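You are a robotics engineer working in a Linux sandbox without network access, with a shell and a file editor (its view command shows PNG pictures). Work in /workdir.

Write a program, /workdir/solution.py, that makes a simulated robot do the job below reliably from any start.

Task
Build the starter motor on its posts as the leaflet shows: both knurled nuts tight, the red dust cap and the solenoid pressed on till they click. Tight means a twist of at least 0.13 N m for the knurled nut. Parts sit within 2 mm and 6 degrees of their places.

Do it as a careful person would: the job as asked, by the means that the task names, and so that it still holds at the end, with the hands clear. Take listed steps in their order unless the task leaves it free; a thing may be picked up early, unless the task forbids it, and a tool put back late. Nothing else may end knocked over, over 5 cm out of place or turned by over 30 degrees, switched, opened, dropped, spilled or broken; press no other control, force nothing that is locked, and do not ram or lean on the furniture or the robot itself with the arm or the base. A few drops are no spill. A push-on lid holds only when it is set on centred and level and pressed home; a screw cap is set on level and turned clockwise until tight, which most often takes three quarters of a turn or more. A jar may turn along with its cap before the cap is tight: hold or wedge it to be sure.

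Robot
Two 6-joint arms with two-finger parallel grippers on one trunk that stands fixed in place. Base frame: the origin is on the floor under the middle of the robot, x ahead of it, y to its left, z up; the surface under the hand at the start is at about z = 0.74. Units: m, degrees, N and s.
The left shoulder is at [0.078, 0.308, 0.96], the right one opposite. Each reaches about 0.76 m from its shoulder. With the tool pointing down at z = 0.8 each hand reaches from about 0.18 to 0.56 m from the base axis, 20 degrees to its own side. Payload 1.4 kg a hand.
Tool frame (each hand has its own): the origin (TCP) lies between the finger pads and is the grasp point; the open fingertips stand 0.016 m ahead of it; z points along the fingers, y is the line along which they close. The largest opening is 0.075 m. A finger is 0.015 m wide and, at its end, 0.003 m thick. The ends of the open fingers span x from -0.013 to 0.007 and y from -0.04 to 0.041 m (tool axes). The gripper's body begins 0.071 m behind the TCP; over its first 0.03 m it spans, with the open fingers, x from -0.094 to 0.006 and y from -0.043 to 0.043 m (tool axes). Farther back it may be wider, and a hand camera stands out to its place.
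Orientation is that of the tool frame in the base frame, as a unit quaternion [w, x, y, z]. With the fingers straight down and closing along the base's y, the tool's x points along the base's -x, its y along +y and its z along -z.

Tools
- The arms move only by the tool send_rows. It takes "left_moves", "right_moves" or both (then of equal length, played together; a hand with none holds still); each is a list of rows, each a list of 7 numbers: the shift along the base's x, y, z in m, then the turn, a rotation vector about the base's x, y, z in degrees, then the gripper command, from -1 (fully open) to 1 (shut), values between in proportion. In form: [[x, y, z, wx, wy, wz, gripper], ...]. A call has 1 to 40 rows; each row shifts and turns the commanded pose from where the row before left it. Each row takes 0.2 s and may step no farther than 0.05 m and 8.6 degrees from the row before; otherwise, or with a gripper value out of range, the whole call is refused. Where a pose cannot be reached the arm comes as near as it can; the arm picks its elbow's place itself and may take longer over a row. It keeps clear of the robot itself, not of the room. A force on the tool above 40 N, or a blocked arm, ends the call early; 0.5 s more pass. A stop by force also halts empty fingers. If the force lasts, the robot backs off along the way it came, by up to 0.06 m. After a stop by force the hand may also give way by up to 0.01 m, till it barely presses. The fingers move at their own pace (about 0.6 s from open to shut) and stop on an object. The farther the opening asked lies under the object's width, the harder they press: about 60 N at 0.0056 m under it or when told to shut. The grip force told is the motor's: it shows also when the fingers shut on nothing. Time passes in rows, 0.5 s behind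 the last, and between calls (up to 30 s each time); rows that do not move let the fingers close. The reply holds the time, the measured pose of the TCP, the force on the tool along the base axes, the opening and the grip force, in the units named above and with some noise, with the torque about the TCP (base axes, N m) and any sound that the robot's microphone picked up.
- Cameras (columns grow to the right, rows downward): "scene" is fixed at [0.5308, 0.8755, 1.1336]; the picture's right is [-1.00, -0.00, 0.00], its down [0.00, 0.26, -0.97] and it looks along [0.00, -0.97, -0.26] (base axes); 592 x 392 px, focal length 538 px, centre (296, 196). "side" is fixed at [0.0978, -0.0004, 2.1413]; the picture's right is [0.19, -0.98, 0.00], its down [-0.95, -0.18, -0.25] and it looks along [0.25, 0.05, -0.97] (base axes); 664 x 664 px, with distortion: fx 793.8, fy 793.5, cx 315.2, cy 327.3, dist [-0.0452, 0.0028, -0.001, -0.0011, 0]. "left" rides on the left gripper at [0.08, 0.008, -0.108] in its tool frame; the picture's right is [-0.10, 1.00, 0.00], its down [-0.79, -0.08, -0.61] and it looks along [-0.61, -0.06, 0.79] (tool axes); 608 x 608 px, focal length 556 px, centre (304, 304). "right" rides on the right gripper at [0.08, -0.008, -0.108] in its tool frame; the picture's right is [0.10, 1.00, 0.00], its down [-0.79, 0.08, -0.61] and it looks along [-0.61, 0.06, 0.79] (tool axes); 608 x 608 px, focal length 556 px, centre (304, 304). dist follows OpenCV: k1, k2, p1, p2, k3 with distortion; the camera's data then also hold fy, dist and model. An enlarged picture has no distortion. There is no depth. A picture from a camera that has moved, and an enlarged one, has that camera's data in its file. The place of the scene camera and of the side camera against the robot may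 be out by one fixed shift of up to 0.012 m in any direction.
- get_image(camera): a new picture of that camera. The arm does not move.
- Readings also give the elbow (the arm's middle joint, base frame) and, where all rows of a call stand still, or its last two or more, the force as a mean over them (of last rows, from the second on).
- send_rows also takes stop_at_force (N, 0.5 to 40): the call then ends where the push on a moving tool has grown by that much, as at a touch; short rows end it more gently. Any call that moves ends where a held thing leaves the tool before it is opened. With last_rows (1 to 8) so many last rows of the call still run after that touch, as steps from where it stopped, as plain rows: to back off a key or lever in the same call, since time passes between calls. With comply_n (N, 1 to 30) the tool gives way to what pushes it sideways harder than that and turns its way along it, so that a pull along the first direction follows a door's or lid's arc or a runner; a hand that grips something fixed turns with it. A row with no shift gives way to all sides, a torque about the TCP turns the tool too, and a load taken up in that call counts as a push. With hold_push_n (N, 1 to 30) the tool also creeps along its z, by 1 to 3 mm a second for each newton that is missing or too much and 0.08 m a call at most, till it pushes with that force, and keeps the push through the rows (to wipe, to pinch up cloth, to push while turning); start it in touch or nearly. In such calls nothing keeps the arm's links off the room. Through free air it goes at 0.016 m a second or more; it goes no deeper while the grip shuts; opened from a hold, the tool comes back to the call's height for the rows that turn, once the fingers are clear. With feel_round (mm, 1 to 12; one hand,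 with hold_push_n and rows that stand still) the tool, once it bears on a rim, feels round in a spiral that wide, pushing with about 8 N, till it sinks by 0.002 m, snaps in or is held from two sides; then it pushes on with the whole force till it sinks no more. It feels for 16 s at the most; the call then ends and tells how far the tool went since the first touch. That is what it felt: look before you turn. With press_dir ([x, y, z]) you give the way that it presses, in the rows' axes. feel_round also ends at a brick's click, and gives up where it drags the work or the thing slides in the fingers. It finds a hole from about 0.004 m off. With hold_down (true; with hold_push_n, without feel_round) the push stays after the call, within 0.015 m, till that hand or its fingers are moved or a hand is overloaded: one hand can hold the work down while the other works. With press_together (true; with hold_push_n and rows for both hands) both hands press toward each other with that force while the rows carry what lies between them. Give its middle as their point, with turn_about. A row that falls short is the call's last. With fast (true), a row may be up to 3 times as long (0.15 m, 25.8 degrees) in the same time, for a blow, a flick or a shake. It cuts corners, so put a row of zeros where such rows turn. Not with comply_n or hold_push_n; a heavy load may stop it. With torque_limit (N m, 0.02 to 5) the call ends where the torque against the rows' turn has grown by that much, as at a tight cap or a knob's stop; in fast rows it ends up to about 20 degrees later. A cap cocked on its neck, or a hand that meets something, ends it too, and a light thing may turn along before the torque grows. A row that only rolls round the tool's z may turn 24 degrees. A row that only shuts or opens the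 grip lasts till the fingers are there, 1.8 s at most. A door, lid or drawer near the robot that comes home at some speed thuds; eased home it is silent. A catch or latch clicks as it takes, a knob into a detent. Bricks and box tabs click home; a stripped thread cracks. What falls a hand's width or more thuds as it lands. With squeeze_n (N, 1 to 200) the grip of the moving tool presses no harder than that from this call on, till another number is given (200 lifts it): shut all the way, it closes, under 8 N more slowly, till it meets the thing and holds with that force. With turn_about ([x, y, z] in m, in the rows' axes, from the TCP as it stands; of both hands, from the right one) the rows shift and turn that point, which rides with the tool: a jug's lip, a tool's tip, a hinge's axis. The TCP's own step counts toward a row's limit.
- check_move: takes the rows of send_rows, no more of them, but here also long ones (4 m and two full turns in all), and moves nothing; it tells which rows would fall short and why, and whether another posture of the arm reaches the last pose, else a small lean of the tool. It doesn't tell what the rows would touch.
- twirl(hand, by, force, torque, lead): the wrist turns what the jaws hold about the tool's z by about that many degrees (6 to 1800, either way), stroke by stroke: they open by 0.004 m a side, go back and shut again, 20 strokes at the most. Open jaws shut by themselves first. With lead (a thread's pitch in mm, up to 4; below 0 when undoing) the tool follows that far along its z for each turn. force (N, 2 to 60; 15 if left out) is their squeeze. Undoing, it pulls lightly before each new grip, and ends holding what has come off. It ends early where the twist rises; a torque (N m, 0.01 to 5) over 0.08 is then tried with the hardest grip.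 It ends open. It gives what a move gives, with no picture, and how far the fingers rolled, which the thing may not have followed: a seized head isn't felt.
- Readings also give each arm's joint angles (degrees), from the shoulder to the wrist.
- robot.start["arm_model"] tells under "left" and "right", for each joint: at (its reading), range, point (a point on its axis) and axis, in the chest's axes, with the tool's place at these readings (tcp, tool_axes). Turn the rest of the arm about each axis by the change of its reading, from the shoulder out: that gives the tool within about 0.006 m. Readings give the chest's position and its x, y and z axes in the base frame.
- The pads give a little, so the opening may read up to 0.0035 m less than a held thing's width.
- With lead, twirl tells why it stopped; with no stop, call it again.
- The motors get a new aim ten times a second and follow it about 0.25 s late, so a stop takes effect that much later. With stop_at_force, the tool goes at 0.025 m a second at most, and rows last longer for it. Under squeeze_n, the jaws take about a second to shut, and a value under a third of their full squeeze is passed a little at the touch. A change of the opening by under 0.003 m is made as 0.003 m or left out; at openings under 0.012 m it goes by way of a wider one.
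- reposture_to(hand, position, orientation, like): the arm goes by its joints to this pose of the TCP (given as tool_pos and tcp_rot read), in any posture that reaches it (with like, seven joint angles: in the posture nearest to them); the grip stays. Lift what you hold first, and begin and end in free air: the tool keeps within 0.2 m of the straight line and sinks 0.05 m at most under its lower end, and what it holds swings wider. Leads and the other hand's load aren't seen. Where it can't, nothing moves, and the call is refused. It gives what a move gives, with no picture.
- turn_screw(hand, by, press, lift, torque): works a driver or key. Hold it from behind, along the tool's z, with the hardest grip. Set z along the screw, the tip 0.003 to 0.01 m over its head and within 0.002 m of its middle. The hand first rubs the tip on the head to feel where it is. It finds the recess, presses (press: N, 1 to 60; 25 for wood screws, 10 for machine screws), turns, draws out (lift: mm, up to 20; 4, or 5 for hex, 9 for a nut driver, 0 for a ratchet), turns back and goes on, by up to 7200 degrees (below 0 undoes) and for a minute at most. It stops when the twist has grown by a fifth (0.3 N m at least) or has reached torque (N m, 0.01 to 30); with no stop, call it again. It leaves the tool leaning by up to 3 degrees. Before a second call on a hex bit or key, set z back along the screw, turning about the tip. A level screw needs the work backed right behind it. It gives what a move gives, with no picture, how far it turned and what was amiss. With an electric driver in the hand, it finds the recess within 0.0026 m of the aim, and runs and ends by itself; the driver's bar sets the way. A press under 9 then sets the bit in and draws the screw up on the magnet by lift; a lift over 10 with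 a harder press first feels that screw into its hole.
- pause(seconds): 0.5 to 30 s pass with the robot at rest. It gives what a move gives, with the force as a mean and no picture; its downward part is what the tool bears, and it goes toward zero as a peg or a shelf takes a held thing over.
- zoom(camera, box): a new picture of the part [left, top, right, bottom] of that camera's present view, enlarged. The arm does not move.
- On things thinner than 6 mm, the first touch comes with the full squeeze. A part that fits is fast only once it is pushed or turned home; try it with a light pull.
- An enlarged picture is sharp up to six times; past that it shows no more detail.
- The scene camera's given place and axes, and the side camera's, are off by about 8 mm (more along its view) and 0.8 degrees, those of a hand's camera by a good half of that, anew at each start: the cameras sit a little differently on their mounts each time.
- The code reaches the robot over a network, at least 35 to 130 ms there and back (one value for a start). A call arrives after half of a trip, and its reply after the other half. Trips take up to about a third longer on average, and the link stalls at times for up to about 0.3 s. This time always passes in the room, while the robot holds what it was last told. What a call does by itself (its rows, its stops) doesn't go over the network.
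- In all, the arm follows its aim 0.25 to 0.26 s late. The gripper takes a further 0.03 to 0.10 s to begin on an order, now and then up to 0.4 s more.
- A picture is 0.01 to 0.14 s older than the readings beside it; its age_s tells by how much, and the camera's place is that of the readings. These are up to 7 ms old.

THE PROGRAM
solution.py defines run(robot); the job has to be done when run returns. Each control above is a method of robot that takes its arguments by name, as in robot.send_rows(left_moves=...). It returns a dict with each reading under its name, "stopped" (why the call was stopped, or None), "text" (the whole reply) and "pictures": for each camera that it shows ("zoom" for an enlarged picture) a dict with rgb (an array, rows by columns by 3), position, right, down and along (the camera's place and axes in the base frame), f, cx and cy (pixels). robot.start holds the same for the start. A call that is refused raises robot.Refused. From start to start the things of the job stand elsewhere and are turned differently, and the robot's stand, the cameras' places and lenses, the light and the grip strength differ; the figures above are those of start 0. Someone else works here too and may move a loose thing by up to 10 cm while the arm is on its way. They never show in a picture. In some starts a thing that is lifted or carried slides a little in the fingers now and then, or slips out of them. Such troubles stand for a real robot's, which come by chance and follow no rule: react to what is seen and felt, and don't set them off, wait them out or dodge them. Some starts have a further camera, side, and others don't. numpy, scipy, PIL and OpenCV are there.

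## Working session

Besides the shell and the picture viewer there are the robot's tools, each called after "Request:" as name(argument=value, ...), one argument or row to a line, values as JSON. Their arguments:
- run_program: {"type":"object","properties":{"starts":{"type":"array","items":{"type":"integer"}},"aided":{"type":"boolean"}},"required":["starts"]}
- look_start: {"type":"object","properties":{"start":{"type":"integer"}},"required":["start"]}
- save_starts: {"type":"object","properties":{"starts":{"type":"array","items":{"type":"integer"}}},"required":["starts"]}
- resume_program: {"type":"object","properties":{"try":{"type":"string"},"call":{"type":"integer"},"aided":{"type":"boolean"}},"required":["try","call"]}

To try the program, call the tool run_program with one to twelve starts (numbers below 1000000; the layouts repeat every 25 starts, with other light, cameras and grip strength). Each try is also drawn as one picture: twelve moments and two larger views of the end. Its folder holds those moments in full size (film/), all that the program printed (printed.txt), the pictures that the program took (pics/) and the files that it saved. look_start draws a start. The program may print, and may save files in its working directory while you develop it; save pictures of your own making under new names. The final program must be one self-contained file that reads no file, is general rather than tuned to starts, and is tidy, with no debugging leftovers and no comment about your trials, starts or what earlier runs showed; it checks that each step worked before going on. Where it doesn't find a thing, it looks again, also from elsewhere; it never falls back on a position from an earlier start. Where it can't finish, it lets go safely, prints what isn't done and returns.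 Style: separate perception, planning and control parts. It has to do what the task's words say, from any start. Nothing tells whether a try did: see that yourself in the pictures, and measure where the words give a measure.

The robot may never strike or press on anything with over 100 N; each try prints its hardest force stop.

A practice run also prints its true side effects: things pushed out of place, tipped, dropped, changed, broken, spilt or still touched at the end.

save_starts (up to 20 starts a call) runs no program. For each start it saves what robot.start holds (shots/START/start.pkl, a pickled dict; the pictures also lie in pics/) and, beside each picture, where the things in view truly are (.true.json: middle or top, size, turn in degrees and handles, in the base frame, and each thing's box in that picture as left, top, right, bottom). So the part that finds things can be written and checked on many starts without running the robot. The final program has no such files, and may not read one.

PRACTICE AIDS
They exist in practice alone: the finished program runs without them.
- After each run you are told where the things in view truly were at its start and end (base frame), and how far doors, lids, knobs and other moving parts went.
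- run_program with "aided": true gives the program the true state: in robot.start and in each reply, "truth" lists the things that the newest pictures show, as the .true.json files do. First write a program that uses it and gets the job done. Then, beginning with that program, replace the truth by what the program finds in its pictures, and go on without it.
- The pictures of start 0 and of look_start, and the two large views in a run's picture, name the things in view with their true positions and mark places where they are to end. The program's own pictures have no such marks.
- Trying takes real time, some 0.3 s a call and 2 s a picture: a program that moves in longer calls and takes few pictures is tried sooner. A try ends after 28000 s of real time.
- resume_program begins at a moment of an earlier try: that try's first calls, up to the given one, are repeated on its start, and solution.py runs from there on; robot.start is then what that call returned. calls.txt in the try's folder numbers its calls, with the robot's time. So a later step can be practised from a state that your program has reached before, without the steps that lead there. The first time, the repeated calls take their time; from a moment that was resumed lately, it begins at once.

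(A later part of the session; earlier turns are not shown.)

Request:
run_program(
  starts=[49,50,51,52,53,54,55,57,59,60,65,70],
)

```text
start 49: the program ran to its end; ended at 2016 s after 1238 calls; force stops 0; side effects: none; picture: runs/046_start49/film.png
truly, at the start (base frame, m): pinion drive middle [0.604, -0.378, 0.761], turned 162.0 degrees; shift fork middle [0.66, 0.065, 0.757], turned -63.0 degrees; ring gear middle [0.361, 0.177, 0.762], turned -104.0 degrees; planet carrier middle [0.316, 0.003, 0.773], turned -178.0 degrees; planet gear middle [0.31, -0.064, 0.744], turned 125.0 degrees; planet gear middle [0.348, -0.32, 0.747], turned -90.0 degrees; planet gear middle [0.379, -0.045, 0.756], turned -111.0 degrees; gear cover plate middle [0.38, -0.208, 0.758], turned -32.0 degrees; starter armature middle [0.518, 0.258, 0.791], turned 35.0 degrees; field frame middle [0.643, 0.157, 0.792], turned 37.0 degrees; brush plate middle [0.502, 0.043, 0.759], turned 139.0 degrees; end bracket middle [0.497, 0.168, 0.764], turned -90.0 degrees; solenoid plunger middle [0.683, -0.108, 0.751], turned -90.0 degrees; return spring middle [0.41, -0.35, 0.751], turned 155.0 degrees; knurled nut middle [0.424, -0.298, 0.758], turned 104.0 degrees; knurled nut middle [0.7, -0.207, 0.746], turned -65.0 degrees
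truly, at the end (base frame, m): pinion drive middle [0.477, -0.045, 0.785], turned -133.0 degrees; shift fork middle [0.476, -0.073, 0.807], turned -90.0 degrees; ring gear middle [0.477, -0.045, 0.817], turned -66.0 degrees; planet carrier middle [0.477, -0.045, 0.79], turned 148.0 degrees; planet gear middle [0.49, -0.045, 0.819], turned 21.0 degrees; planet gear middle [0.47, -0.033, 0.819], turned 45.0 degrees; starter armature middle [0.477, -0.045, 0.866], turned 27.0 degrees; field frame middle [0.477, -0.045, 0.856], turned -92.0 degrees; brush plate middle [0.477, -0.046, 0.899], turned 180.0 degrees; end bracket middle [0.477, -0.046, 0.91], turned -90.0 degrees; solenoid plunger middle [0.477, -0.103, 0.829], turned -135.0 degrees; return spring middle [0.477, -0.102, 0.852], turned 172.0 degrees; knurled nut middle [0.515, -0.045, 0.918], turned 115.0 degrees; knurled nut middle [0.439, -0.045, 0.917], turned -90.0 degrees; dust cap middle [0.477, -0.046, 0.919], turned 89.0 degrees; starter solenoid coil middle [0.477, -0.103, 0.853], turned -91.0 degrees
Trying again, since the grip has missed the shift fork.
Trying again, since the shift fork is not where it was.
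Trying again, since the shift fork is not where it was.
Trying again, since the shift fork is not where it was.
Trying again, since the planet gear lies too deep in the hand.
Trying again, since the planet gear lies too deep in the hand.
Trying again, since the gear cover plate has left the hand.
Trying again, since the field frame lies otherwise than was planned for.
Trying again, since the solenoid lies otherwise than was planned for.
Trying again, since the solenoid is not where it was.
The starter motor is built.

start 50: the program ran to its end; ended at 1871 s after 1290 calls; force stops 0; side effects: none; picture: runs/046_start50/film.png
truly, at the start (base frame, m): pinion drive middle [0.488, -0.347, 0.758], turned 39.0 degrees; shift fork middle [0.684, -0.181, 0.748], turned 85.0 degrees; ring gear middle [0.322, 0.226, 0.75], turned -139.0 degrees; planet carrier middle [0.695, -0.278, 0.773], turned -55.0 degrees; planet gear middle [0.367, 0.124, 0.756], turned -55.0 degrees; planet gear middle [0.687, -0.083, 0.744], turned 174.0 degrees; planet gear middle [0.686, 0.054, 0.744], turned -174.0 degrees; gear cover plate middle [0.405, 0.197, 0.758], turned 88.0 degrees; starter armature middle [0.544, 0.31, 0.791], turned -53.0 degrees; field frame middle [0.718, 0.205, 0.77], turned -86.0 degrees; brush plate middle [0.488, 0.134, 0.759], turned -32.0 degrees; end bracket middle [0.497, 0.218, 0.764], turned -90.0 degrees; solenoid plunger middle [0.327, -0.183, 0.762], turned 39.0 degrees; return spring middle [0.601, 0.049, 0.763], turned -164.0 degrees; knurled nut middle [0.335, -0.283, 0.746], turned 30.0 degrees; knurled nut middle [0.495, -0.201, 0.758], turned -52.0 degrees
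truly, at the end (base frame, m): pinion drive middle [0.477, 0.005, 0.785], turned 73.0 degrees; shift fork middle [0.477, -0.023, 0.807], turned -90.0 degrees; ring gear middle [0.477, 0.005, 0.817], turned -138.0 degrees; planet carrier middle [0.477, 0.005, 0.79], turned 29.0 degrees; planet gear middle [0.491, 0.005, 0.819], turned -59.0 degrees; planet gear middle [0.47, -0.007, 0.819], turned -156.0 degrees; planet gear middle [0.47, 0.017, 0.819], turned 82.0 degrees; gear cover plate middle [0.477, 0.005, 0.83], turned 117.0 degrees; starter armature middle [0.477, 0.005, 0.866], turned -67.0 degrees; field frame middle [0.477, 0.004, 0.856], turned -89.0 degrees; brush plate middle [0.477, 0.004, 0.899], turned -90.0 degrees; end bracket middle [0.477, 0.004, 0.91], turned -90.0 degrees; solenoid plunger middle [0.477, -0.053, 0.829], turned -50.0 degrees; return spring middle [0.477, -0.054, 0.852], turned -132.0 degrees; knurled nut middle [0.439, 0.005, 0.917], turned 20.0 degrees; knurled nut middle [0.515, 0.005, 0.918], turned -60.0 degrees
Trying again, since the hand has met something.
Trying again, since the ring gear lies otherwise than was planned for.
Trying again, since the ring gear lies otherwise than was planned for.
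Trying again, since the ring gear lies otherwise than was planned for.
Trying again, since the ring gear lies otherwise than was planned for.
Trying again, since the ring gear lies otherwise than was planned for.
Trying again, since the ring gear lies otherwise than was planned for.
Trying again, since the planet gear lies too deep in the hand.
Trying again, since the grip has missed the planet gear.
The starter motor is built.

start 51: the program ran to its end; ended at 1679 s after 1116 calls; force stops 0; side effects: none; picture: runs/046_start51/film.png
truly, at the start (base frame, m): pinion drive middle [0.481, -0.22, 0.773], turned 127.0 degrees; shift fork middle [0.557, 0.219, 0.76], turned 133.0 degrees; ring gear middle [0.329, 0.314, 0.75], turned -25.0 degrees; planet carrier middle [0.453, -0.318, 0.753], turned -165.0 degrees; planet gear middle [0.558, -0.277, 0.756], turned -31.0 degrees; planet gear middle [0.614, -0.178, 0.747], turned -90.0 degrees; planet gear middle [0.544, -0.238, 0.756], turned 28.0 degrees; gear cover plate middle [0.511, 0.336, 0.746], turned -177.0 degrees; starter armature middle [0.626, -0.011, 0.791], turned -21.0 degrees; field frame middle [0.631, 0.083, 0.786], turned 178.0 degrees; brush plate middle [0.415, 0.101, 0.759], turned -88.0 degrees; end bracket middle [0.389, 0.22, 0.764], turned 89.0 degrees; solenoid plunger middle [0.274, -0.272, 0.762], turned 109.0 degrees; return spring middle [0.517, -0.174, 0.763], turned 177.0 degrees; knurled nut middle [0.638, -0.268, 0.746], turned 7.0 degrees; knurled nut middle [0.309, 0.032, 0.758], turned 48.0 degrees
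truly, at the end (base frame, m): pinion drive middle [0.427, 0.005, 0.785], turned 98.0 degrees; shift fork middle [0.427, -0.023, 0.807], turned -91.0 degrees; ring gear middle [0.427, 0.005, 0.817], turned 131.0 degrees; planet carrier middle [0.427, 0.005, 0.79], turned 28.0 degrees; planet gear middle [0.421, 0.017, 0.819], turned 20.0 degrees; planet gear middle [0.42, -0.007, 0.819], turned -97.0 degrees; planet gear middle [0.441, 0.005, 0.819], turned -159.0 degrees; gear cover plate middle [0.427, 0.004, 0.83], turned 94.0 degrees; starter armature middle [0.428, 0.004, 0.866], turned -44.0 degrees; field frame middle [0.427, 0.004, 0.856], turned -89.0 degrees; brush plate middle [0.427, 0.005, 0.899], turned -90.0 degrees; end bracket middle [0.427, 0.004, 0.91], turned 90.0 degrees; solenoid plunger middle [0.426, -0.053, 0.829], turned 59.0 degrees; return spring middle [0.427, -0.053, 0.852], turned -162.0 degrees; knurled nut middle [0.465, 0.005, 0.918], turned 36.0 degrees; knurled nut middle [0.389, 0.005, 0.917], turned -35.0 degrees
Trying again, since the planet gear has shifted in the hand.
Trying again, since the planet gear lies too deep in the hand.
The starter motor is built.

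start 52: the program ran to its end; ended at 1726 s after 1146 calls; force stops 0; side effects: none; picture: runs/046_start52/film.png
truly, at the start (base frame, m): pinion drive middle [0.481, -0.278, 0.758], turned -30.0 degrees; shift fork middle [0.348, 0.314, 0.76], turned -129.0 degrees; ring gear middle [0.278, 0.207, 0.756], turned -160.0 degrees; planet carrier middle [0.613, -0.156, 0.773], turned 174.0 degrees; planet gear middle [0.282, 0.13, 0.744], turned -53.0 degrees; planet gear middle [0.628, -0.076, 0.744], turned -176.0 degrees; planet gear middle [0.569, -0.09, 0.756], turned -19.0 degrees; gear cover plate middle [0.313, -0.003, 0.758], turned -150.0 degrees; starter armature middle [0.592, 0.188, 0.803], turned 51.0 degrees; field frame middle [0.623, 0.299, 0.786], turned 43.0 degrees; brush plate middle [0.454, 0.175, 0.759], turned -90.0 degrees; end bracket middle [0.46, 0.295, 0.764], turned -23.0 degrees; solenoid plunger middle [0.641, 0.103, 0.762], turned -21.0 degrees; return spring middle [0.342, 0.06, 0.763], turned -156.0 degrees; knurled nut middle [0.52, 0.209, 0.758], turned 137.0 degrees; knurled nut middle [0.33, -0.203, 0.758], turned -75.0 degrees
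truly, at the end (base frame, m): pinion drive middle [0.427, 0.055, 0.785], turned 76.0 degrees; shift fork middle [0.427, 0.027, 0.807], turned -89.0 degrees; ring gear middle [0.428, 0.055, 0.817], turned -72.0 degrees; planet carrier middle [0.428, 0.055, 0.79], turned 148.0 degrees; planet gear middle [0.421, 0.067, 0.819], turned 25.0 degrees; planet gear middle [0.421, 0.044, 0.819], turned -14.0 degrees; planet gear middle [0.441, 0.055, 0.819], turned -129.0 degrees; gear cover plate middle [0.428, 0.055, 0.83], turned -105.0 degrees; starter armature middle [0.428, 0.055, 0.866], turned 82.0 degrees; field frame middle [0.428, 0.055, 0.856], turned -88.0 degrees; brush plate middle [0.428, 0.054, 0.899], turned -90.0 degrees; end bracket middle [0.428, 0.054, 0.91], turned -90.0 degrees; solenoid plunger middle [0.427, -0.003, 0.829], turned 26.0 degrees; return spring middle [0.428, -0.003, 0.852], turned -97.0 degrees; knurled nut middle [0.389, 0.055, 0.917], turned 74.0 degrees; knurled nut middle [0.465, 0.055, 0.918], turned -68.0 degrees
Trying again, since the grip has missed the planet gear.
Trying again, since the planet gear lies too deep in the hand.
Trying again, since the gear cover plate is not where it was.
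Trying again, since the armature does not go down.
Trying again, since the field frame lies otherwise than was planned for.
Trying again, since the hand has met something.
The starter motor is built.

start 53: the program ran to its end; ended at 1540 s after 972 calls; force stops 0; side effects: none; picture: runs/046_start53/film.png
truly, at the start (base frame, m): pinion drive middle [0.605, -0.15, 0.761], turned 96.0 degrees; shift fork middle [0.368, 0.008, 0.76], turned -118.0 degrees; ring gear middle [0.333, 0.411, 0.762], turned -19.0 degrees; planet carrier middle [0.424, -0.084, 0.785], turned 11.0 degrees; planet gear middle [0.512, 0.011, 0.756], turned 44.0 degrees; planet gear middle [0.584, 0.112, 0.756], turned -120.0 degrees; planet gear middle [0.53, -0.072, 0.756], turned 30.0 degrees; gear cover plate middle [0.284, 0.06, 0.753], turned -3.0 degrees; starter armature middle [0.271, 0.21, 0.791], turned -61.0 degrees; field frame middle [0.634, 0.336, 0.786], turned -169.0 degrees; brush plate middle [0.46, 0.26, 0.759], turned -126.0 degrees; end bracket middle [0.451, 0.402, 0.764], turned -148.0 degrees; solenoid plunger middle [0.653, -0.05, 0.762], turned 147.0 degrees; return spring middle [0.626, 0.233, 0.746], turned -87.0 degrees; knurled nut middle [0.337, -0.164, 0.746], turned -53.0 degrees; knurled nut middle [0.305, -0.11, 0.758], turned 39.0 degrees
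truly, at the end (base frame, m): pinion drive middle [0.427, 0.155, 0.785], turned 77.0 degrees; shift fork middle [0.427, 0.127, 0.807], turned -90.0 degrees; ring gear middle [0.427, 0.155, 0.817], turned -13.0 degrees; planet carrier middle [0.427, 0.155, 0.79], turned 30.0 degrees; planet gear middle [0.42, 0.144, 0.819], turned -67.0 degrees; planet gear middle [0.42, 0.167, 0.819], turned 95.0 degrees; planet gear middle [0.44, 0.155, 0.819], turned 62.0 degrees; gear cover plate middle [0.426, 0.155, 0.83], turned -95.0 degrees; starter armature middle [0.426, 0.155, 0.866], turned -29.0 degrees; field frame middle [0.427, 0.156, 0.856], turned -89.0 degrees; brush plate middle [0.427, 0.155, 0.899], turned -90.0 degrees; end bracket middle [0.426, 0.155, 0.91], turned 90.0 degrees; solenoid plunger middle [0.427, 0.097, 0.829], turned 176.0 degrees; return spring middle [0.426, 0.098, 0.852], turned 151.0 degrees; knurled nut middle [0.465, 0.155, 0.918], turned -17.0 degrees; knurled nut middle [0.389, 0.155, 0.917], turned 36.0 degrees
Trying again, since the pinion drive has shifted in the hand.
Trying again, since the brush plate has left the hand.
The starter motor is built.

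start 54: the program ran to its end; ended at 1500 s after 992 calls; force stops 0; side effects: none; picture: runs/046_start54/film.png
truly, at the start (base frame, m): pinion drive middle [0.642, 0.116, 0.761], turned -151.0 degrees; shift fork middle [0.262, 0.194, 0.748], turned -111.0 degrees; ring gear middle [0.277, 0.296, 0.756], turned -75.0 degrees; planet carrier middle [0.553, -0.292, 0.773], turned 41.0 degrees; planet gear middle [0.278, 0.018, 0.744], turned 139.0 degrees; planet gear middle [0.325, -0.051, 0.756], turned -47.0 degrees; planet gear middle [0.38, -0.315, 0.744], turned 133.0 degrees; gear cover plate middle [0.339, 0.131, 0.758], turned -177.0 degrees; starter armature middle [0.531, 0.155, 0.803], turned -126.0 degrees; field frame middle [0.542, 0.3, 0.792], turned 83.0 degrees; brush plate middle [0.439, 0.159, 0.759], turned -68.0 degrees; end bracket middle [0.447, 0.268, 0.764], turned -90.0 degrees; solenoid plunger middle [0.27, -0.126, 0.762], turned -64.0 degrees; return spring middle [0.364, -0.142, 0.763], turned 93.0 degrees; knurled nut middle [0.435, -0.166, 0.758], turned -176.0 degrees; knurled nut middle [0.282, 0.118, 0.746], turned 59.0 degrees
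truly, at the end (base frame, m): pinion drive middle [0.427, 0.055, 0.785], turned 98.0 degrees; shift fork middle [0.427, 0.027, 0.807], turned -90.0 degrees; ring gear middle [0.427, 0.055, 0.817], turned 17.0 degrees; planet carrier middle [0.427, 0.055, 0.79], turned 148.0 degrees; planet gear middle [0.42, 0.043, 0.819], turned 144.0 degrees; planet gear middle [0.441, 0.055, 0.819], turned -7.0 degrees; planet gear middle [0.421, 0.067, 0.819], turned 14.0 degrees; gear cover plate middle [0.428, 0.055, 0.83], turned -157.0 degrees; starter armature middle [0.428, 0.054, 0.866], turned -124.0 degrees; field frame middle [0.428, 0.055, 0.856], turned -88.0 degrees; brush plate middle [0.428, 0.054, 0.899], turned -90.0 degrees; end bracket middle [0.428, 0.054, 0.91], turned -90.0 degrees; solenoid plunger middle [0.427, -0.003, 0.829], turned -92.0 degrees; return spring middle [0.428, -0.002, 0.852], turned 130.0 degrees; knurled nut middle [0.465, 0.055, 0.918], turned -155.0 degrees; knurled nut middle [0.389, 0.055, 0.917], turned -15.0 degrees
The starter motor is built.

start 55: the program ran to its end; ended at 1746 s after 1108 calls; force stops 0; side effects: none; picture: runs/046_start55/film.png
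truly, at the start (base frame, m): pinion drive middle [0.615, -0.127, 0.761], turned 156.0 degrees; shift fork middle [0.564, 0.025, 0.76], turned -90.0 degrees; ring gear middle [0.323, 0.15, 0.762], turned 129.0 degrees; planet carrier middle [0.572, -0.333, 0.773], turned -18.0 degrees; planet gear middle [0.259, -0.098, 0.744], turned -115.0 degrees; planet gear middle [0.562, 0.151, 0.756], turned 166.0 degrees; planet gear middle [0.56, 0.081, 0.756], turned -108.0 degrees; gear cover plate middle [0.318, -0.02, 0.758], turned 177.0 degrees; starter armature middle [0.632, 0.126, 0.791], turned -103.0 degrees; field frame middle [0.56, 0.215, 0.792], turned -177.0 degrees; brush plate middle [0.491, 0.116, 0.759], turned 158.0 degrees; end bracket middle [0.46, 0.313, 0.752], turned -103.0 degrees; solenoid plunger middle [0.362, -0.332, 0.762], turned -76.0 degrees; return spring middle [0.614, -0.013, 0.746], turned -91.0 degrees; knurled nut middle [0.5, -0.279, 0.758], turned -118.0 degrees; knurled nut middle [0.417, -0.241, 0.758], turned -38.0 degrees
truly, at the end (base frame, m): pinion drive middle [0.427, 0.005, 0.785], turned 146.0 degrees; shift fork middle [0.427, -0.022, 0.807], turned -90.0 degrees; ring gear middle [0.427, 0.005, 0.817], turned 153.0 degrees; planet carrier middle [0.427, 0.005, 0.79], turned 27.0 degrees; planet gear middle [0.44, 0.004, 0.819], turned 94.0 degrees; planet gear middle [0.419, -0.007, 0.819], turned 144.0 degrees; planet gear middle [0.42, 0.017, 0.819], turned 6.0 degrees; gear cover plate middle [0.426, 0.004, 0.83], turned 139.0 degrees; starter armature middle [0.426, 0.004, 0.866], turned -104.0 degrees; field frame middle [0.427, 0.005, 0.856], turned -90.0 degrees; brush plate middle [0.426, 0.004, 0.899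], turned 180.0 degrees; end bracket middle [0.427, 0.004, 0.91], turned -90.0 degrees; solenoid plunger middle [0.426, -0.053, 0.829], turned -125.0 degrees; return spring middle [0.426, -0.054, 0.852], turned -29.0 degrees; knurled nut middle [0.389, 0.005, 0.917], turned -121.0 degrees; knurled nut middle [0.465, 0.005, 0.918], turned -27.0 degrees
Trying again, since the pinion drive has shifted in the hand.
Trying again, since the shift fork has shifted in the hand.
Trying again, since the field frame is not where it was.
The starter motor is built.

start 57: the program ran to its end; ended at 1472 s after 1033 calls; force stops 0; side effects: none; picture: runs/046_start57/film.png
truly, at the start (base frame, m): pinion drive middle [0.485, -0.337, 0.761], turned 173.0 degrees; shift fork middle [0.515, -0.136, 0.76], turned 175.0 degrees; ring gear middle [0.257, 0.284, 0.757], turned -145.0 degrees; planet carrier middle [0.274, -0.043, 0.785], turned -16.0 degrees; planet gear middle [0.276, -0.26, 0.756], turned -61.0 degrees; planet gear middle [0.233, 0.106, 0.744], turned 134.0 degrees; planet gear middle [0.464, 0.065, 0.756], turned 66.0 degrees; gear cover plate middle [0.282, 0.165, 0.758], turned 4.0 degrees; starter armature middle [0.569, 0.115, 0.791], turned -138.0 degrees; field frame middle [0.545, 0.224, 0.792], turned -18.0 degrees; brush plate middle [0.372, 0.165, 0.759], turned -15.0 degrees; end bracket middle [0.398, 0.274, 0.761], turned 68.0 degrees; solenoid plunger middle [0.579, -0.096, 0.762], turned -124.0 degrees; return spring middle [0.472, -0.053, 0.763], turned -96.0 degrees; knurled nut middle [0.224, -0.087, 0.746], turned 180.0 degrees; knurled nut middle [0.219, -0.166, 0.746], turned 61.0 degrees
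truly, at the end (base frame, m): pinion drive middle [0.377, 0.005, 0.785], turned -107.0 degrees; shift fork middle [0.378, -0.022, 0.807], turned -90.0 degrees; ring gear middle [0.377, 0.005, 0.817], turned -144.0 degrees; planet carrier middle [0.377, 0.005, 0.79], turned 28.0 degrees; planet gear middle [0.391, 0.005, 0.819], turned -150.0 degrees; planet gear middle [0.37, -0.006, 0.819], turned 21.0 degrees; planet gear middle [0.371, 0.017, 0.819], turned 49.0 degrees; gear cover plate middle [0.377, 0.005, 0.83], turned 33.0 degrees; starter armature middle [0.377, 0.005, 0.866], turned -134.0 degrees; field frame middle [0.377, 0.005, 0.856], turned -88.0 degrees; brush plate middle [0.377, 0.004, 0.899], turned 0.0 degrees; end bracket middle [0.377, 0.004, 0.91], turned -90.0 degrees; solenoid plunger middle [0.377, -0.053, 0.829], turned -77.0 degrees; return spring middle [0.377, -0.053, 0.852], turned -76.0 degrees; knurled nut middle [0.339, 0.005, 0.917], turned -58.0 degrees; knurled nut middle [0.415, 0.005, 0.918], turned -47.0 degrees
The starter motor is built.

start 59: the program ran to its end; ended at 1035 s after 528 calls; force stops 0; side effects: st plate on the floor; st plunger on the floor; picture: runs/046_start59/film.png
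truly, at the start (base frame, m): pinion drive middle [0.44, -0.28, 0.757], turned -172.0 degrees; shift fork middle [0.283, 0.039, 0.748], turned -81.0 degrees; ring gear middle [0.311, 0.327, 0.758], turned 43.0 degrees; planet carrier middle [0.627, 0.148, 0.773], turned -94.0 degrees; planet gear middle [0.587, -0.008, 0.756], turned 106.0 degrees; planet gear middle [0.258, -0.168, 0.744], turned 63.0 degrees; planet gear middle [0.624, -0.083, 0.744], turned -121.0 degrees; gear cover plate middle [0.292, -0.055, 0.754], turned -75.0 degrees; starter armature middle [0.304, 0.197, 0.803], turned 89.0 degrees; field frame middle [0.548, 0.073, 0.792], turned -61.0 degrees; brush plate middle [0.454, 0.175, 0.759], turned -90.0 degrees; end bracket middle [0.447, 0.268, 0.764], turned -90.0 degrees; solenoid plunger middle [0.271, -0.198, 0.751], turned -178.0 degrees; return spring middle [0.656, -0.118, 0.751], turned -84.0 degrees; knurled nut middle [0.368, -0.269, 0.746], turned -61.0 degrees; knurled nut middle [0.665, -0.051, 0.746], turned -86.0 degrees
truly, at the end (base frame, m): pinion drive middle [0.389, 0.041, 0.785], turned -38.0 degrees; shift fork middle [0.385, 0.013, 0.807], turned -98.0 degrees; ring gear middle [0.389, 0.041, 0.817], turned -42.0 degrees; planet carrier middle [0.389, 0.041, 0.79], turned -108.0 degrees; planet gear middle [0.544, -0.047, 0.756], turned 97.0 degrees; planet gear middle [0.402, 0.037, 0.819], turned -129.0 degrees; planet gear middle [0.386, 0.054, 0.819], turned 70.0 degrees; gear cover plate middle [0.257, -0.053, 0.006], turned -83.0 degrees; starter armature middle [0.287, 0.198, 0.803], turned 81.0 degrees; field frame middle [0.518, 0.031, 0.792], turned -73.0 degrees; brush plate middle [0.432, 0.156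, 0.759], turned -98.0 degrees; end bracket middle [0.438, 0.249, 0.764], turned -98.0 degrees; solenoid plunger middle [0.101, -0.279, 0.011], turned -17.0 degrees; return spring middle [0.656, -0.118, 0.751], turned -84.0 degrees; knurled nut middle [0.368, -0.269, 0.746], turned -61.0 degrees; knurled nut middle [0.665, -0.051, 0.746], turned -86.0 degrees
Trying again, since the planet gear has left the hand.
Trying again, since the field frame is not where it was.
Trying again, since the field frame can't be found.
Trying again, since the grip has missed the planet gear.
Trying again, since the planet gear is not where it was.
Trying again, since the hand has met something.
Trying again, since the planet gear is not where it was.
Trying again, since the grip has missed the planet gear.
Trying again, since the planet gear is not where it was.
Trying again, since the planet gear is not where it was.
Trying again, since the grip has missed the planet gear.
Trying again, since the grip has missed the planet gear.
Trying again, since the hand has met something.
Trying again, since the planet gear is not where it was.
Trying again, since the planet gear is not where it was.
Stopped, since the planet gear could not be put in its place. Not done: fit the planet gear, fit the gear cover plate, fit the armature, fit the field frame, fit the brush plate, fit the end bracket, fit the dust cap, fit the knurled nut, fit the knurled nut, fit the solenoid plunger, fit the return spring, fit the solenoid, tighten the nuts.

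start 60: the program ran to its end; ended at 1575 s after 1100 calls; force stops 0; side effects: none; picture: runs/046_start60/film.png
truly, at the start (base frame, m): pinion drive middle [0.589, -0.282, 0.761], turned 68.0 degrees; shift fork middle [0.676, -0.177, 0.755], turned 161.0 degrees; ring gear middle [0.442, 0.309, 0.762], turned 52.0 degrees; planet carrier middle [0.464, -0.152, 0.785], turned 60.0 degrees; planet gear middle [0.336, -0.3, 0.744], turned 101.0 degrees; planet gear middle [0.678, -0.046, 0.744], turned -118.0 degrees; planet gear middle [0.453, -0.222, 0.756], turned -149.0 degrees; gear cover plate middle [0.365, 0.41, 0.746], turned 165.0 degrees; starter armature middle [0.359, 0.135, 0.803], turned -174.0 degrees; field frame middle [0.706, 0.127, 0.77], turned -93.0 degrees; brush plate middle [0.495, 0.216, 0.759], turned -177.0 degrees; end bracket middle [0.566, 0.356, 0.752], turned -89.0 degrees; solenoid plunger middle [0.41, 0.205, 0.774], turned 81.0 degrees; return spring middle [0.589, 0.08, 0.763], turned -4.0 degrees; knurled nut middle [0.327, -0.19, 0.746], turned -131.0 degrees; knurled nut middle [0.326, 0.04, 0.746], turned -48.0 degrees
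truly, at the end (base frame, m): shift fork middle [0.477, 0.027, 0.807], turned -90.0 degrees; ring gear middle [0.477, 0.055, 0.817], turned 61.0 degrees; planet carrier middle [0.477, 0.055, 0.79], turned 151.0 degrees; planet gear middle [0.471, 0.043, 0.819], turned -53.0 degrees; gear cover plate middle [0.478, 0.055, 0.83], turned 165.0 degrees; starter armature middle [0.478, 0.055, 0.866], turned -161.0 degrees; field frame middle [0.478, 0.055, 0.856], turned -89.0 degrees; brush plate middle [0.477, 0.055, 0.899], turned -180.0 degrees; end bracket middle [0.478, 0.054, 0.91], turned -90.0 degrees; solenoid plunger middle [0.477, -0.003, 0.829], turned 63.0 degrees; return spring middle [0.477, -0.004, 0.852], turned 54.0 degrees; knurled nut middle [0.515, 0.055, 0.918], turned -110.0 degrees; knurled nut middle [0.439, 0.055, 0.917], turned -107.0 degrees; dust cap middle [0.478, 0.054, 0.919], turned -122.0 degrees; starter solenoid coil middle [0.477, -0.003, 0.853], turned -90.0 degrees
Trying again, since the field frame has shifted in the hand.
Trying again, since the field frame lies otherwise than was planned for.
Trying again, since a move was cut short.
The starter motor is built.

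start 65: the program ran to its end; ended at 1759 s after 1141 calls; force stops 0; side effects: none; picture: runs/046_start65/film.png
truly, at the start (base frame, m): pinion drive middle [0.47, -0.082, 0.773], turned -152.0 degrees; shift fork middle [0.686, 0.321, 0.748], turned 111.0 degrees; ring gear middle [0.381, 0.282, 0.762], turned 43.0 degrees; planet carrier middle [0.688, -0.191, 0.773], turned -166.0 degrees; planet gear middle [0.348, 0.017, 0.747], turned -90.0 degrees; planet gear middle [0.345, -0.214, 0.744], turned 135.0 degrees; planet gear middle [0.333, -0.118, 0.744], turned -66.0 degrees; gear cover plate middle [0.327, 0.201, 0.751], turned -3.0 degrees; starter armature middle [0.552, 0.41, 0.791], turned 49.0 degrees; field frame middle [0.705, 0.13, 0.77], turned 87.0 degrees; brush plate middle [0.478, 0.214, 0.759], turned 176.0 degrees; end bracket middle [0.497, 0.318, 0.764], turned -90.0 degrees; solenoid plunger middle [0.323, -0.04, 0.762], turned -135.0 degrees; return spring middle [0.318, 0.082, 0.751], turned -21.0 degrees; knurled nut middle [0.402, -0.09, 0.758], turned 71.0 degrees; knurled nut middle [0.368, 0.092, 0.758], turned 3.0 degrees
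truly, at the end (base frame, m): pinion drive middle [0.477, 0.105, 0.785], turned -158.0 degrees; shift fork middle [0.477, 0.077, 0.807], turned -90.0 degrees; ring gear middle [0.477, 0.105, 0.817], turned -158.0 degrees; planet carrier middle [0.477, 0.105, 0.79], turned -89.0 degrees; planet gear middle [0.471, 0.093, 0.819], turned 19.0 degrees; planet gear middle [0.47, 0.117, 0.819], turned -37.0 degrees; planet gear middle [0.491, 0.105, 0.819], turned -154.0 degrees; starter armature middle [0.478, 0.105, 0.866], turned 32.0 degrees; field frame middle [0.478, 0.105, 0.856], turned -89.0 degrees; brush plate middle [0.478, 0.105, 0.899], turned 90.0 degrees; end bracket middle [0.478, 0.104, 0.91], turned -90.0 degrees; solenoid plunger middle [0.478, 0.047, 0.829], turned -119.0 degrees; knurled nut middle [0.439, 0.105, 0.917], turned 93.0 degrees; knurled nut middle [0.515, 0.105, 0.918], turned -27.0 degrees; dust cap middle [0.478, 0.104, 0.919], turned -17.0 degrees; starter solenoid coil middle [0.477, 0.047, 0.853], turned -90.0 degrees
Trying again, since the pinion drive has shifted in the hand.
Trying again, since the planet gear has shifted in the hand.
Trying again, since the field frame lies otherwise than was planned for.
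Trying again, since the field frame lies otherwise than was planned for.
Trying again, since the field frame lies otherwise than was planned for.
Trying again, since the solenoid lies otherwise than was planned for.
Trying again, since the solenoid lies otherwise than was planned for.
The starter motor is built.

start 70: the program ran to its end; ended at 1517 s after 985 calls; force stops 0; side effects: none; picture: runs/046_start70/film.png
truly, at the start (base frame, m): pinion drive middle [0.261, 0.004, 0.773], turned 180.0 degrees; shift fork middle [0.571, -0.032, 0.752], turned 76.0 degrees; ring gear middle [0.262, 0.082, 0.762], turned -121.0 degrees; planet carrier middle [0.24, -0.111, 0.773], turned -111.0 degrees; planet gear middle [0.579, 0.202, 0.744], turned -79.0 degrees; planet gear middle [0.334, -0.293, 0.744], turned -91.0 degrees; planet gear middle [0.457, 0.129, 0.756], turned 130.0 degrees; gear cover plate middle [0.247, 0.212, 0.756], turned 19.0 degrees; starter armature middle [0.567, -0.12, 0.791], turned -106.0 degrees; field frame middle [0.581, 0.259, 0.786], turned -2.0 degrees; brush plate middle [0.388, 0.207, 0.759], turned 81.0 degrees; end bracket middle [0.416, 0.364, 0.752], turned -70.0 degrees; solenoid plunger middle [0.236, -0.043, 0.762], turned 34.0 degrees; return spring middle [0.573, 0.092, 0.751], turned 99.0 degrees; knurled nut middle [0.495, -0.268, 0.746], turned 120.0 degrees; knurled nut middle [0.292, -0.284, 0.746], turned -8.0 degrees
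truly, at the end (base frame, m): pinion drive middle [0.377, 0.055, 0.785], turned -160.0 degrees; shift fork middle [0.377, 0.026, 0.807], turned -91.0 degrees; ring gear middle [0.378, 0.055, 0.817], turned 43.0 degrees; planet carrier middle [0.378, 0.055, 0.79], turned -88.0 degrees; planet gear middle [0.371, 0.043, 0.819], turned -36.0 degrees; planet gear middle [0.371, 0.066, 0.819], turned -36.0 degrees; gear cover plate middle [0.378, 0.054, 0.83], turned 88.0 degrees; starter armature middle [0.378, 0.054, 0.866], turned -105.0 degrees; field frame middle [0.378, 0.054, 0.856], turned -92.0 degrees; brush plate middle [0.378, 0.054, 0.899], turned 90.0 degrees; end bracket middle [0.377, 0.054, 0.91], turned -90.0 degrees; solenoid plunger middle [0.377, -0.003, 0.829], turned -103.0 degrees; knurled nut middle [0.339, 0.055, 0.917], turned 120.0 degrees; knurled nut middle [0.415, 0.055, 0.918], turned 9.0 degrees; dust cap middle [0.377, 0.054, 0.919], turned 137.0 degrees; starter solenoid coil middle [0.377, -0.003, 0.853], turned -89.0 degrees
Trying again, since the hand has met something.
Trying again, since there is no clear way.
Trying again, since the solenoid lies otherwise than was planned for.
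The starter motor is built.
```

```bash
cd /workdir; cat tools/ends.py | head -30; ls runs/046_start59 runs/046_start59/film; ls runs/046_start59/pics | wc -l; sed -n 1,5p runs/046_start59/calls.txt | cut -c1-250; cat runs/046_start59/printed.txt | head -5
```

```text
"""ends.py RUN: clicks, twists and nudges of each start"""
import sys,glob,re
for d in sorted(glob.glob(f'/workdir/runs/{sys.argv[1]}_start*')):
    L=open(d+'/notes.txt').read().split('\n'); step=None; out={}
    for l in L:
        if l.startswith('STEP'): step=l.split()[1]
        if ' press push' in l: out[step]='%sN%s'%(l.split()[4],'' if 'snap' in l else ' NO SNAP')
    tw=[];cur=0
    for l in L:
        if ' turn at' in l: cur=max(cur,float(re.search(r' T (\S+)',l).group(1)))
        if ' nut score' in l or l.startswith('STEP'):
            if cur>.17: tw.append(cur)
            cur=0
    pl=[l.split()[-1].strip(']') if l.split()[-1]!=']' else l.split()[-2] for l in L if ' planets score' in l]
    print(d[14:],out,'twists',tw,'carrier',pl[:1],pl[-1:],len(pl),'nudges',sum(' nudge left' in l for l in L))
runs/046_start59:
calls.txt
film
film.png
pics
printed.txt
solution.py

runs/046_start59/film:
00_0s.png
01_41s.png
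02_65s.png
03_131s.png
04_169s.png
05_241s.png
06_314s.png
07_434s.png
08_560s.png
09_792s.png
10_931s.png
11_1035s.png
314
1 2.4 s send_rows
2 4.1 s send_rows
3 4.1 s get_image
4 7.9 s send_rows
5 7.9 s get_image
Trying again, since the planet gear has left the hand.
Trying again, since the field frame is not where it was.
Trying again, since the field frame can't be found.
Trying again, since the grip has missed the planet gear.
Trying again, since the planet gear is not where it was.
```

View /workdir/runs/046_start59/film.png

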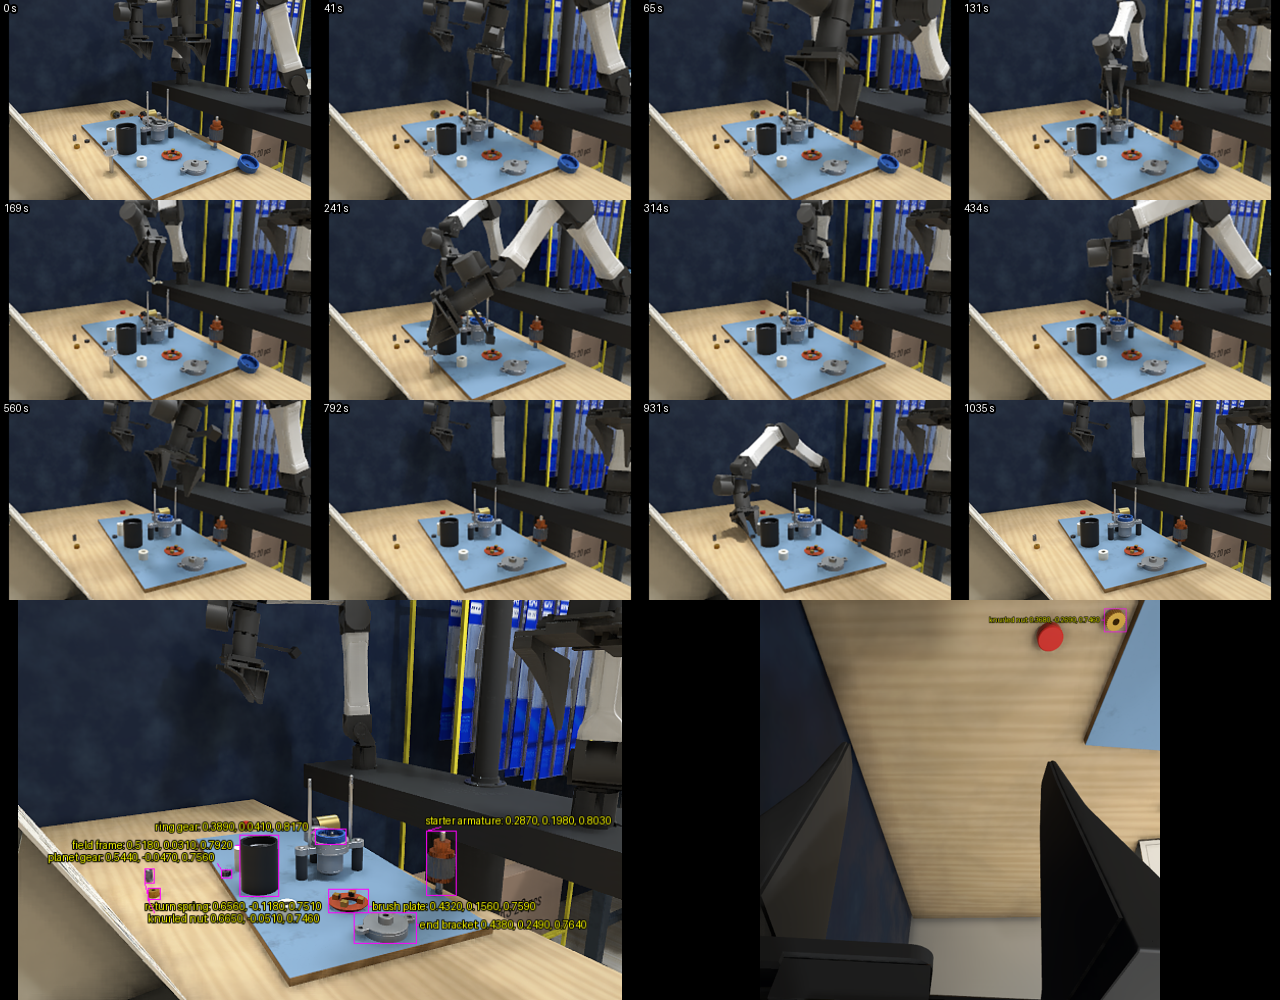

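```bash
cd /workdir; ls runs/046_start59 runs/046_start59/film; ls runs/046_start59/pics | wc -l; cat runs/046_start59/printed.txt; wc -l runs/046_start59/calls.txt; head -c 1500 runs/046_start59/calls.txt
```

```text
runs/046_start59:
calls.txt
film
film.png
pics
printed.txt
solution.py

runs/046_start59/film:
00_0s.png
01_41s.png
02_65s.png
03_131s.png
04_169s.png
05_241s.png
06_314s.png
07_434s.png
08_560s.png
09_792s.png
10_931s.png
11_1035s.png
314
Trying again, since the planet gear has left the hand.
Trying again, since the field frame is not where it was.
Trying again, since the field frame can't be found.
Trying again, since the grip has missed the planet gear.
Trying again, since the planet gear is not where it was.
Trying again, since the hand has met something.
Trying again, since the planet gear is not where it was.
Trying again, since the grip has missed the planet gear.
Trying again, since the planet gear is not where it was.
Trying again, since the planet gear is not where it was.
Trying again, since the grip has missed the planet gear.
Trying again, since the grip has missed the planet gear.
Trying again, since the hand has met something.
Trying again, since the planet gear is not where it was.
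Trying again, since the planet gear is not where it was.
Stopped, since the planet gear could not be put in its place. Not done: fit the planet gear, fit the gear cover plate, fit the armature, fit the field frame, fit the brush plate, fit the end bracket, fit the dust cap, fit the knurled nut, fit the knurled nut, fit the solenoid plunger, fit the return spring, fit the solenoid, tighten the nuts.
528 runs/046_start59/calls.txt
1 2.4 s send_rows
2 4.1 s send_rows
3 4.1 s get_image
4 7.9 s send_rows
5 7.9 s get_image
6 10.8 s send_rows
7 10.9 s get_image
8 14.0 s send_rows
9 17.6 s send_rows
10 17.6 s get_image
11 22.2 s send_rows
12 22.2 s get_image
13 25.1 s send_rows
14 25.1 s get_image
15 28.5 s send_rows
16 28.6 s get_image
17 30.9 s send_rows
18 30.9 s get_image
19 33.8 s send_rows
20 35.6 s send_rows
21 35.6 s get_image
22 40.5 s send_rows
23 40.6 s get_image
24 43.0 s send_rows
25 43.1 s get_image
26 47.2 s send_rows
27 47.2 s get_image
28 49.9 s send_rows
29 52.8 s send_rows
30 52.8 s get_image
31 56.0 s send_rows
32 56.0 s get_image
33 59.1 s send_rows
34 59.1 s get_image
35 62.1 s send_rows
36 65.3 s send_rows
37 65.4 s get_image
38 67.3 s send_rows
39 67.4 s get_image
40 70.5 s send_rows
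41 70.5 s get_image
42 75.8 s send_rows
43 75.8 s get_image
44 106.8 s send_rows
45 110.0 s send_rows
46 110.1 s zoom
47 111.6 s send_rows
48 112.8 s send_rows
49 113.7 s send_rows
50 114.7 s send_rows
51 116.8 s send_rows
52 117.8 s send_rows
53 118.7 s send_rows
54 122.2 s send_rows
55 131.3 s send_rows
56 132.1 s send_rows
57 133.6 s send_rows
58 137.1 s send_rows
59 137.1 s get_image
60 137.2 s zoom
61 138.8 s send_rows
62 140.0 s send_rows
63 140.1 s get_image
64 140.2 s zoom
65 141.4 s send_rows
66 142.3 s send_rows
67 143.3 s send_rows
68 144.9 s send_rows
69 145.9 s send_rows
70 147.6 s send_rows
71 147.7 s get_image
72 147.8 s zoom
73 151.2 s send_rows
74 158.1 s send_rows
75 158.1 s zoom
76 159.
```

```bash
cd /workdir; cat tools/calls.py | head -40; wc -l src/*.py
```

```text
"""calls.py RUNFOLDER hand t0 t1 : the calls of a run in a span of time"""
import sys,pickle,numpy as np
sys.path.insert(0,'/workdir/src')
L=pickle.load(open('/workdir/runs/'+sys.argv[1]+'/log.pkl','rb')); h=sys.argv[2]; a,b=map(float,sys.argv[3:5])
np.set_printoptions(precision=1,suppress=True,linewidth=200)
for e in L:
    r=e['reply']
    if h+'_width' in r and a<r['t']<b:
        st=e['aims'] and e['aims'][h][0]-np.delete(r[h+'_joint angles'],2)
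        print(e['n'],e['call'][:6],r['t'],np.array(r[h+'_tool_pos'])*1000,'w',r[h+'_width'],'F',r[h+'_wrist_force'],'aim-q',st,r.get('stopped') or '',r.get('heard') or '',[(k[0],len(v)) for k,v in e['kw'].items() if 'moves' in k])
   106 src/a_geometry.py
    89 src/b_kinematics.py
   300 src/c_solids.py
   173 src/d_parts.py
     2 src/devnote.py
   274 src/e_fitting.py
   117 src/ee_colours.py
   132 src/f_calibration.py
   280 src/g_world.py
   381 src/h_grasps.py
   343 src/i_routes.py
   289 src/j_arms.py
   255 src/k_sight.py
   300 src/l_survey.py
   119 src/m_mover.py
   121 src/mm_scout.py
   181 src/n_handling.py
   426 src/o_insertion.py
   215 src/p_job.py
  4103 total
```

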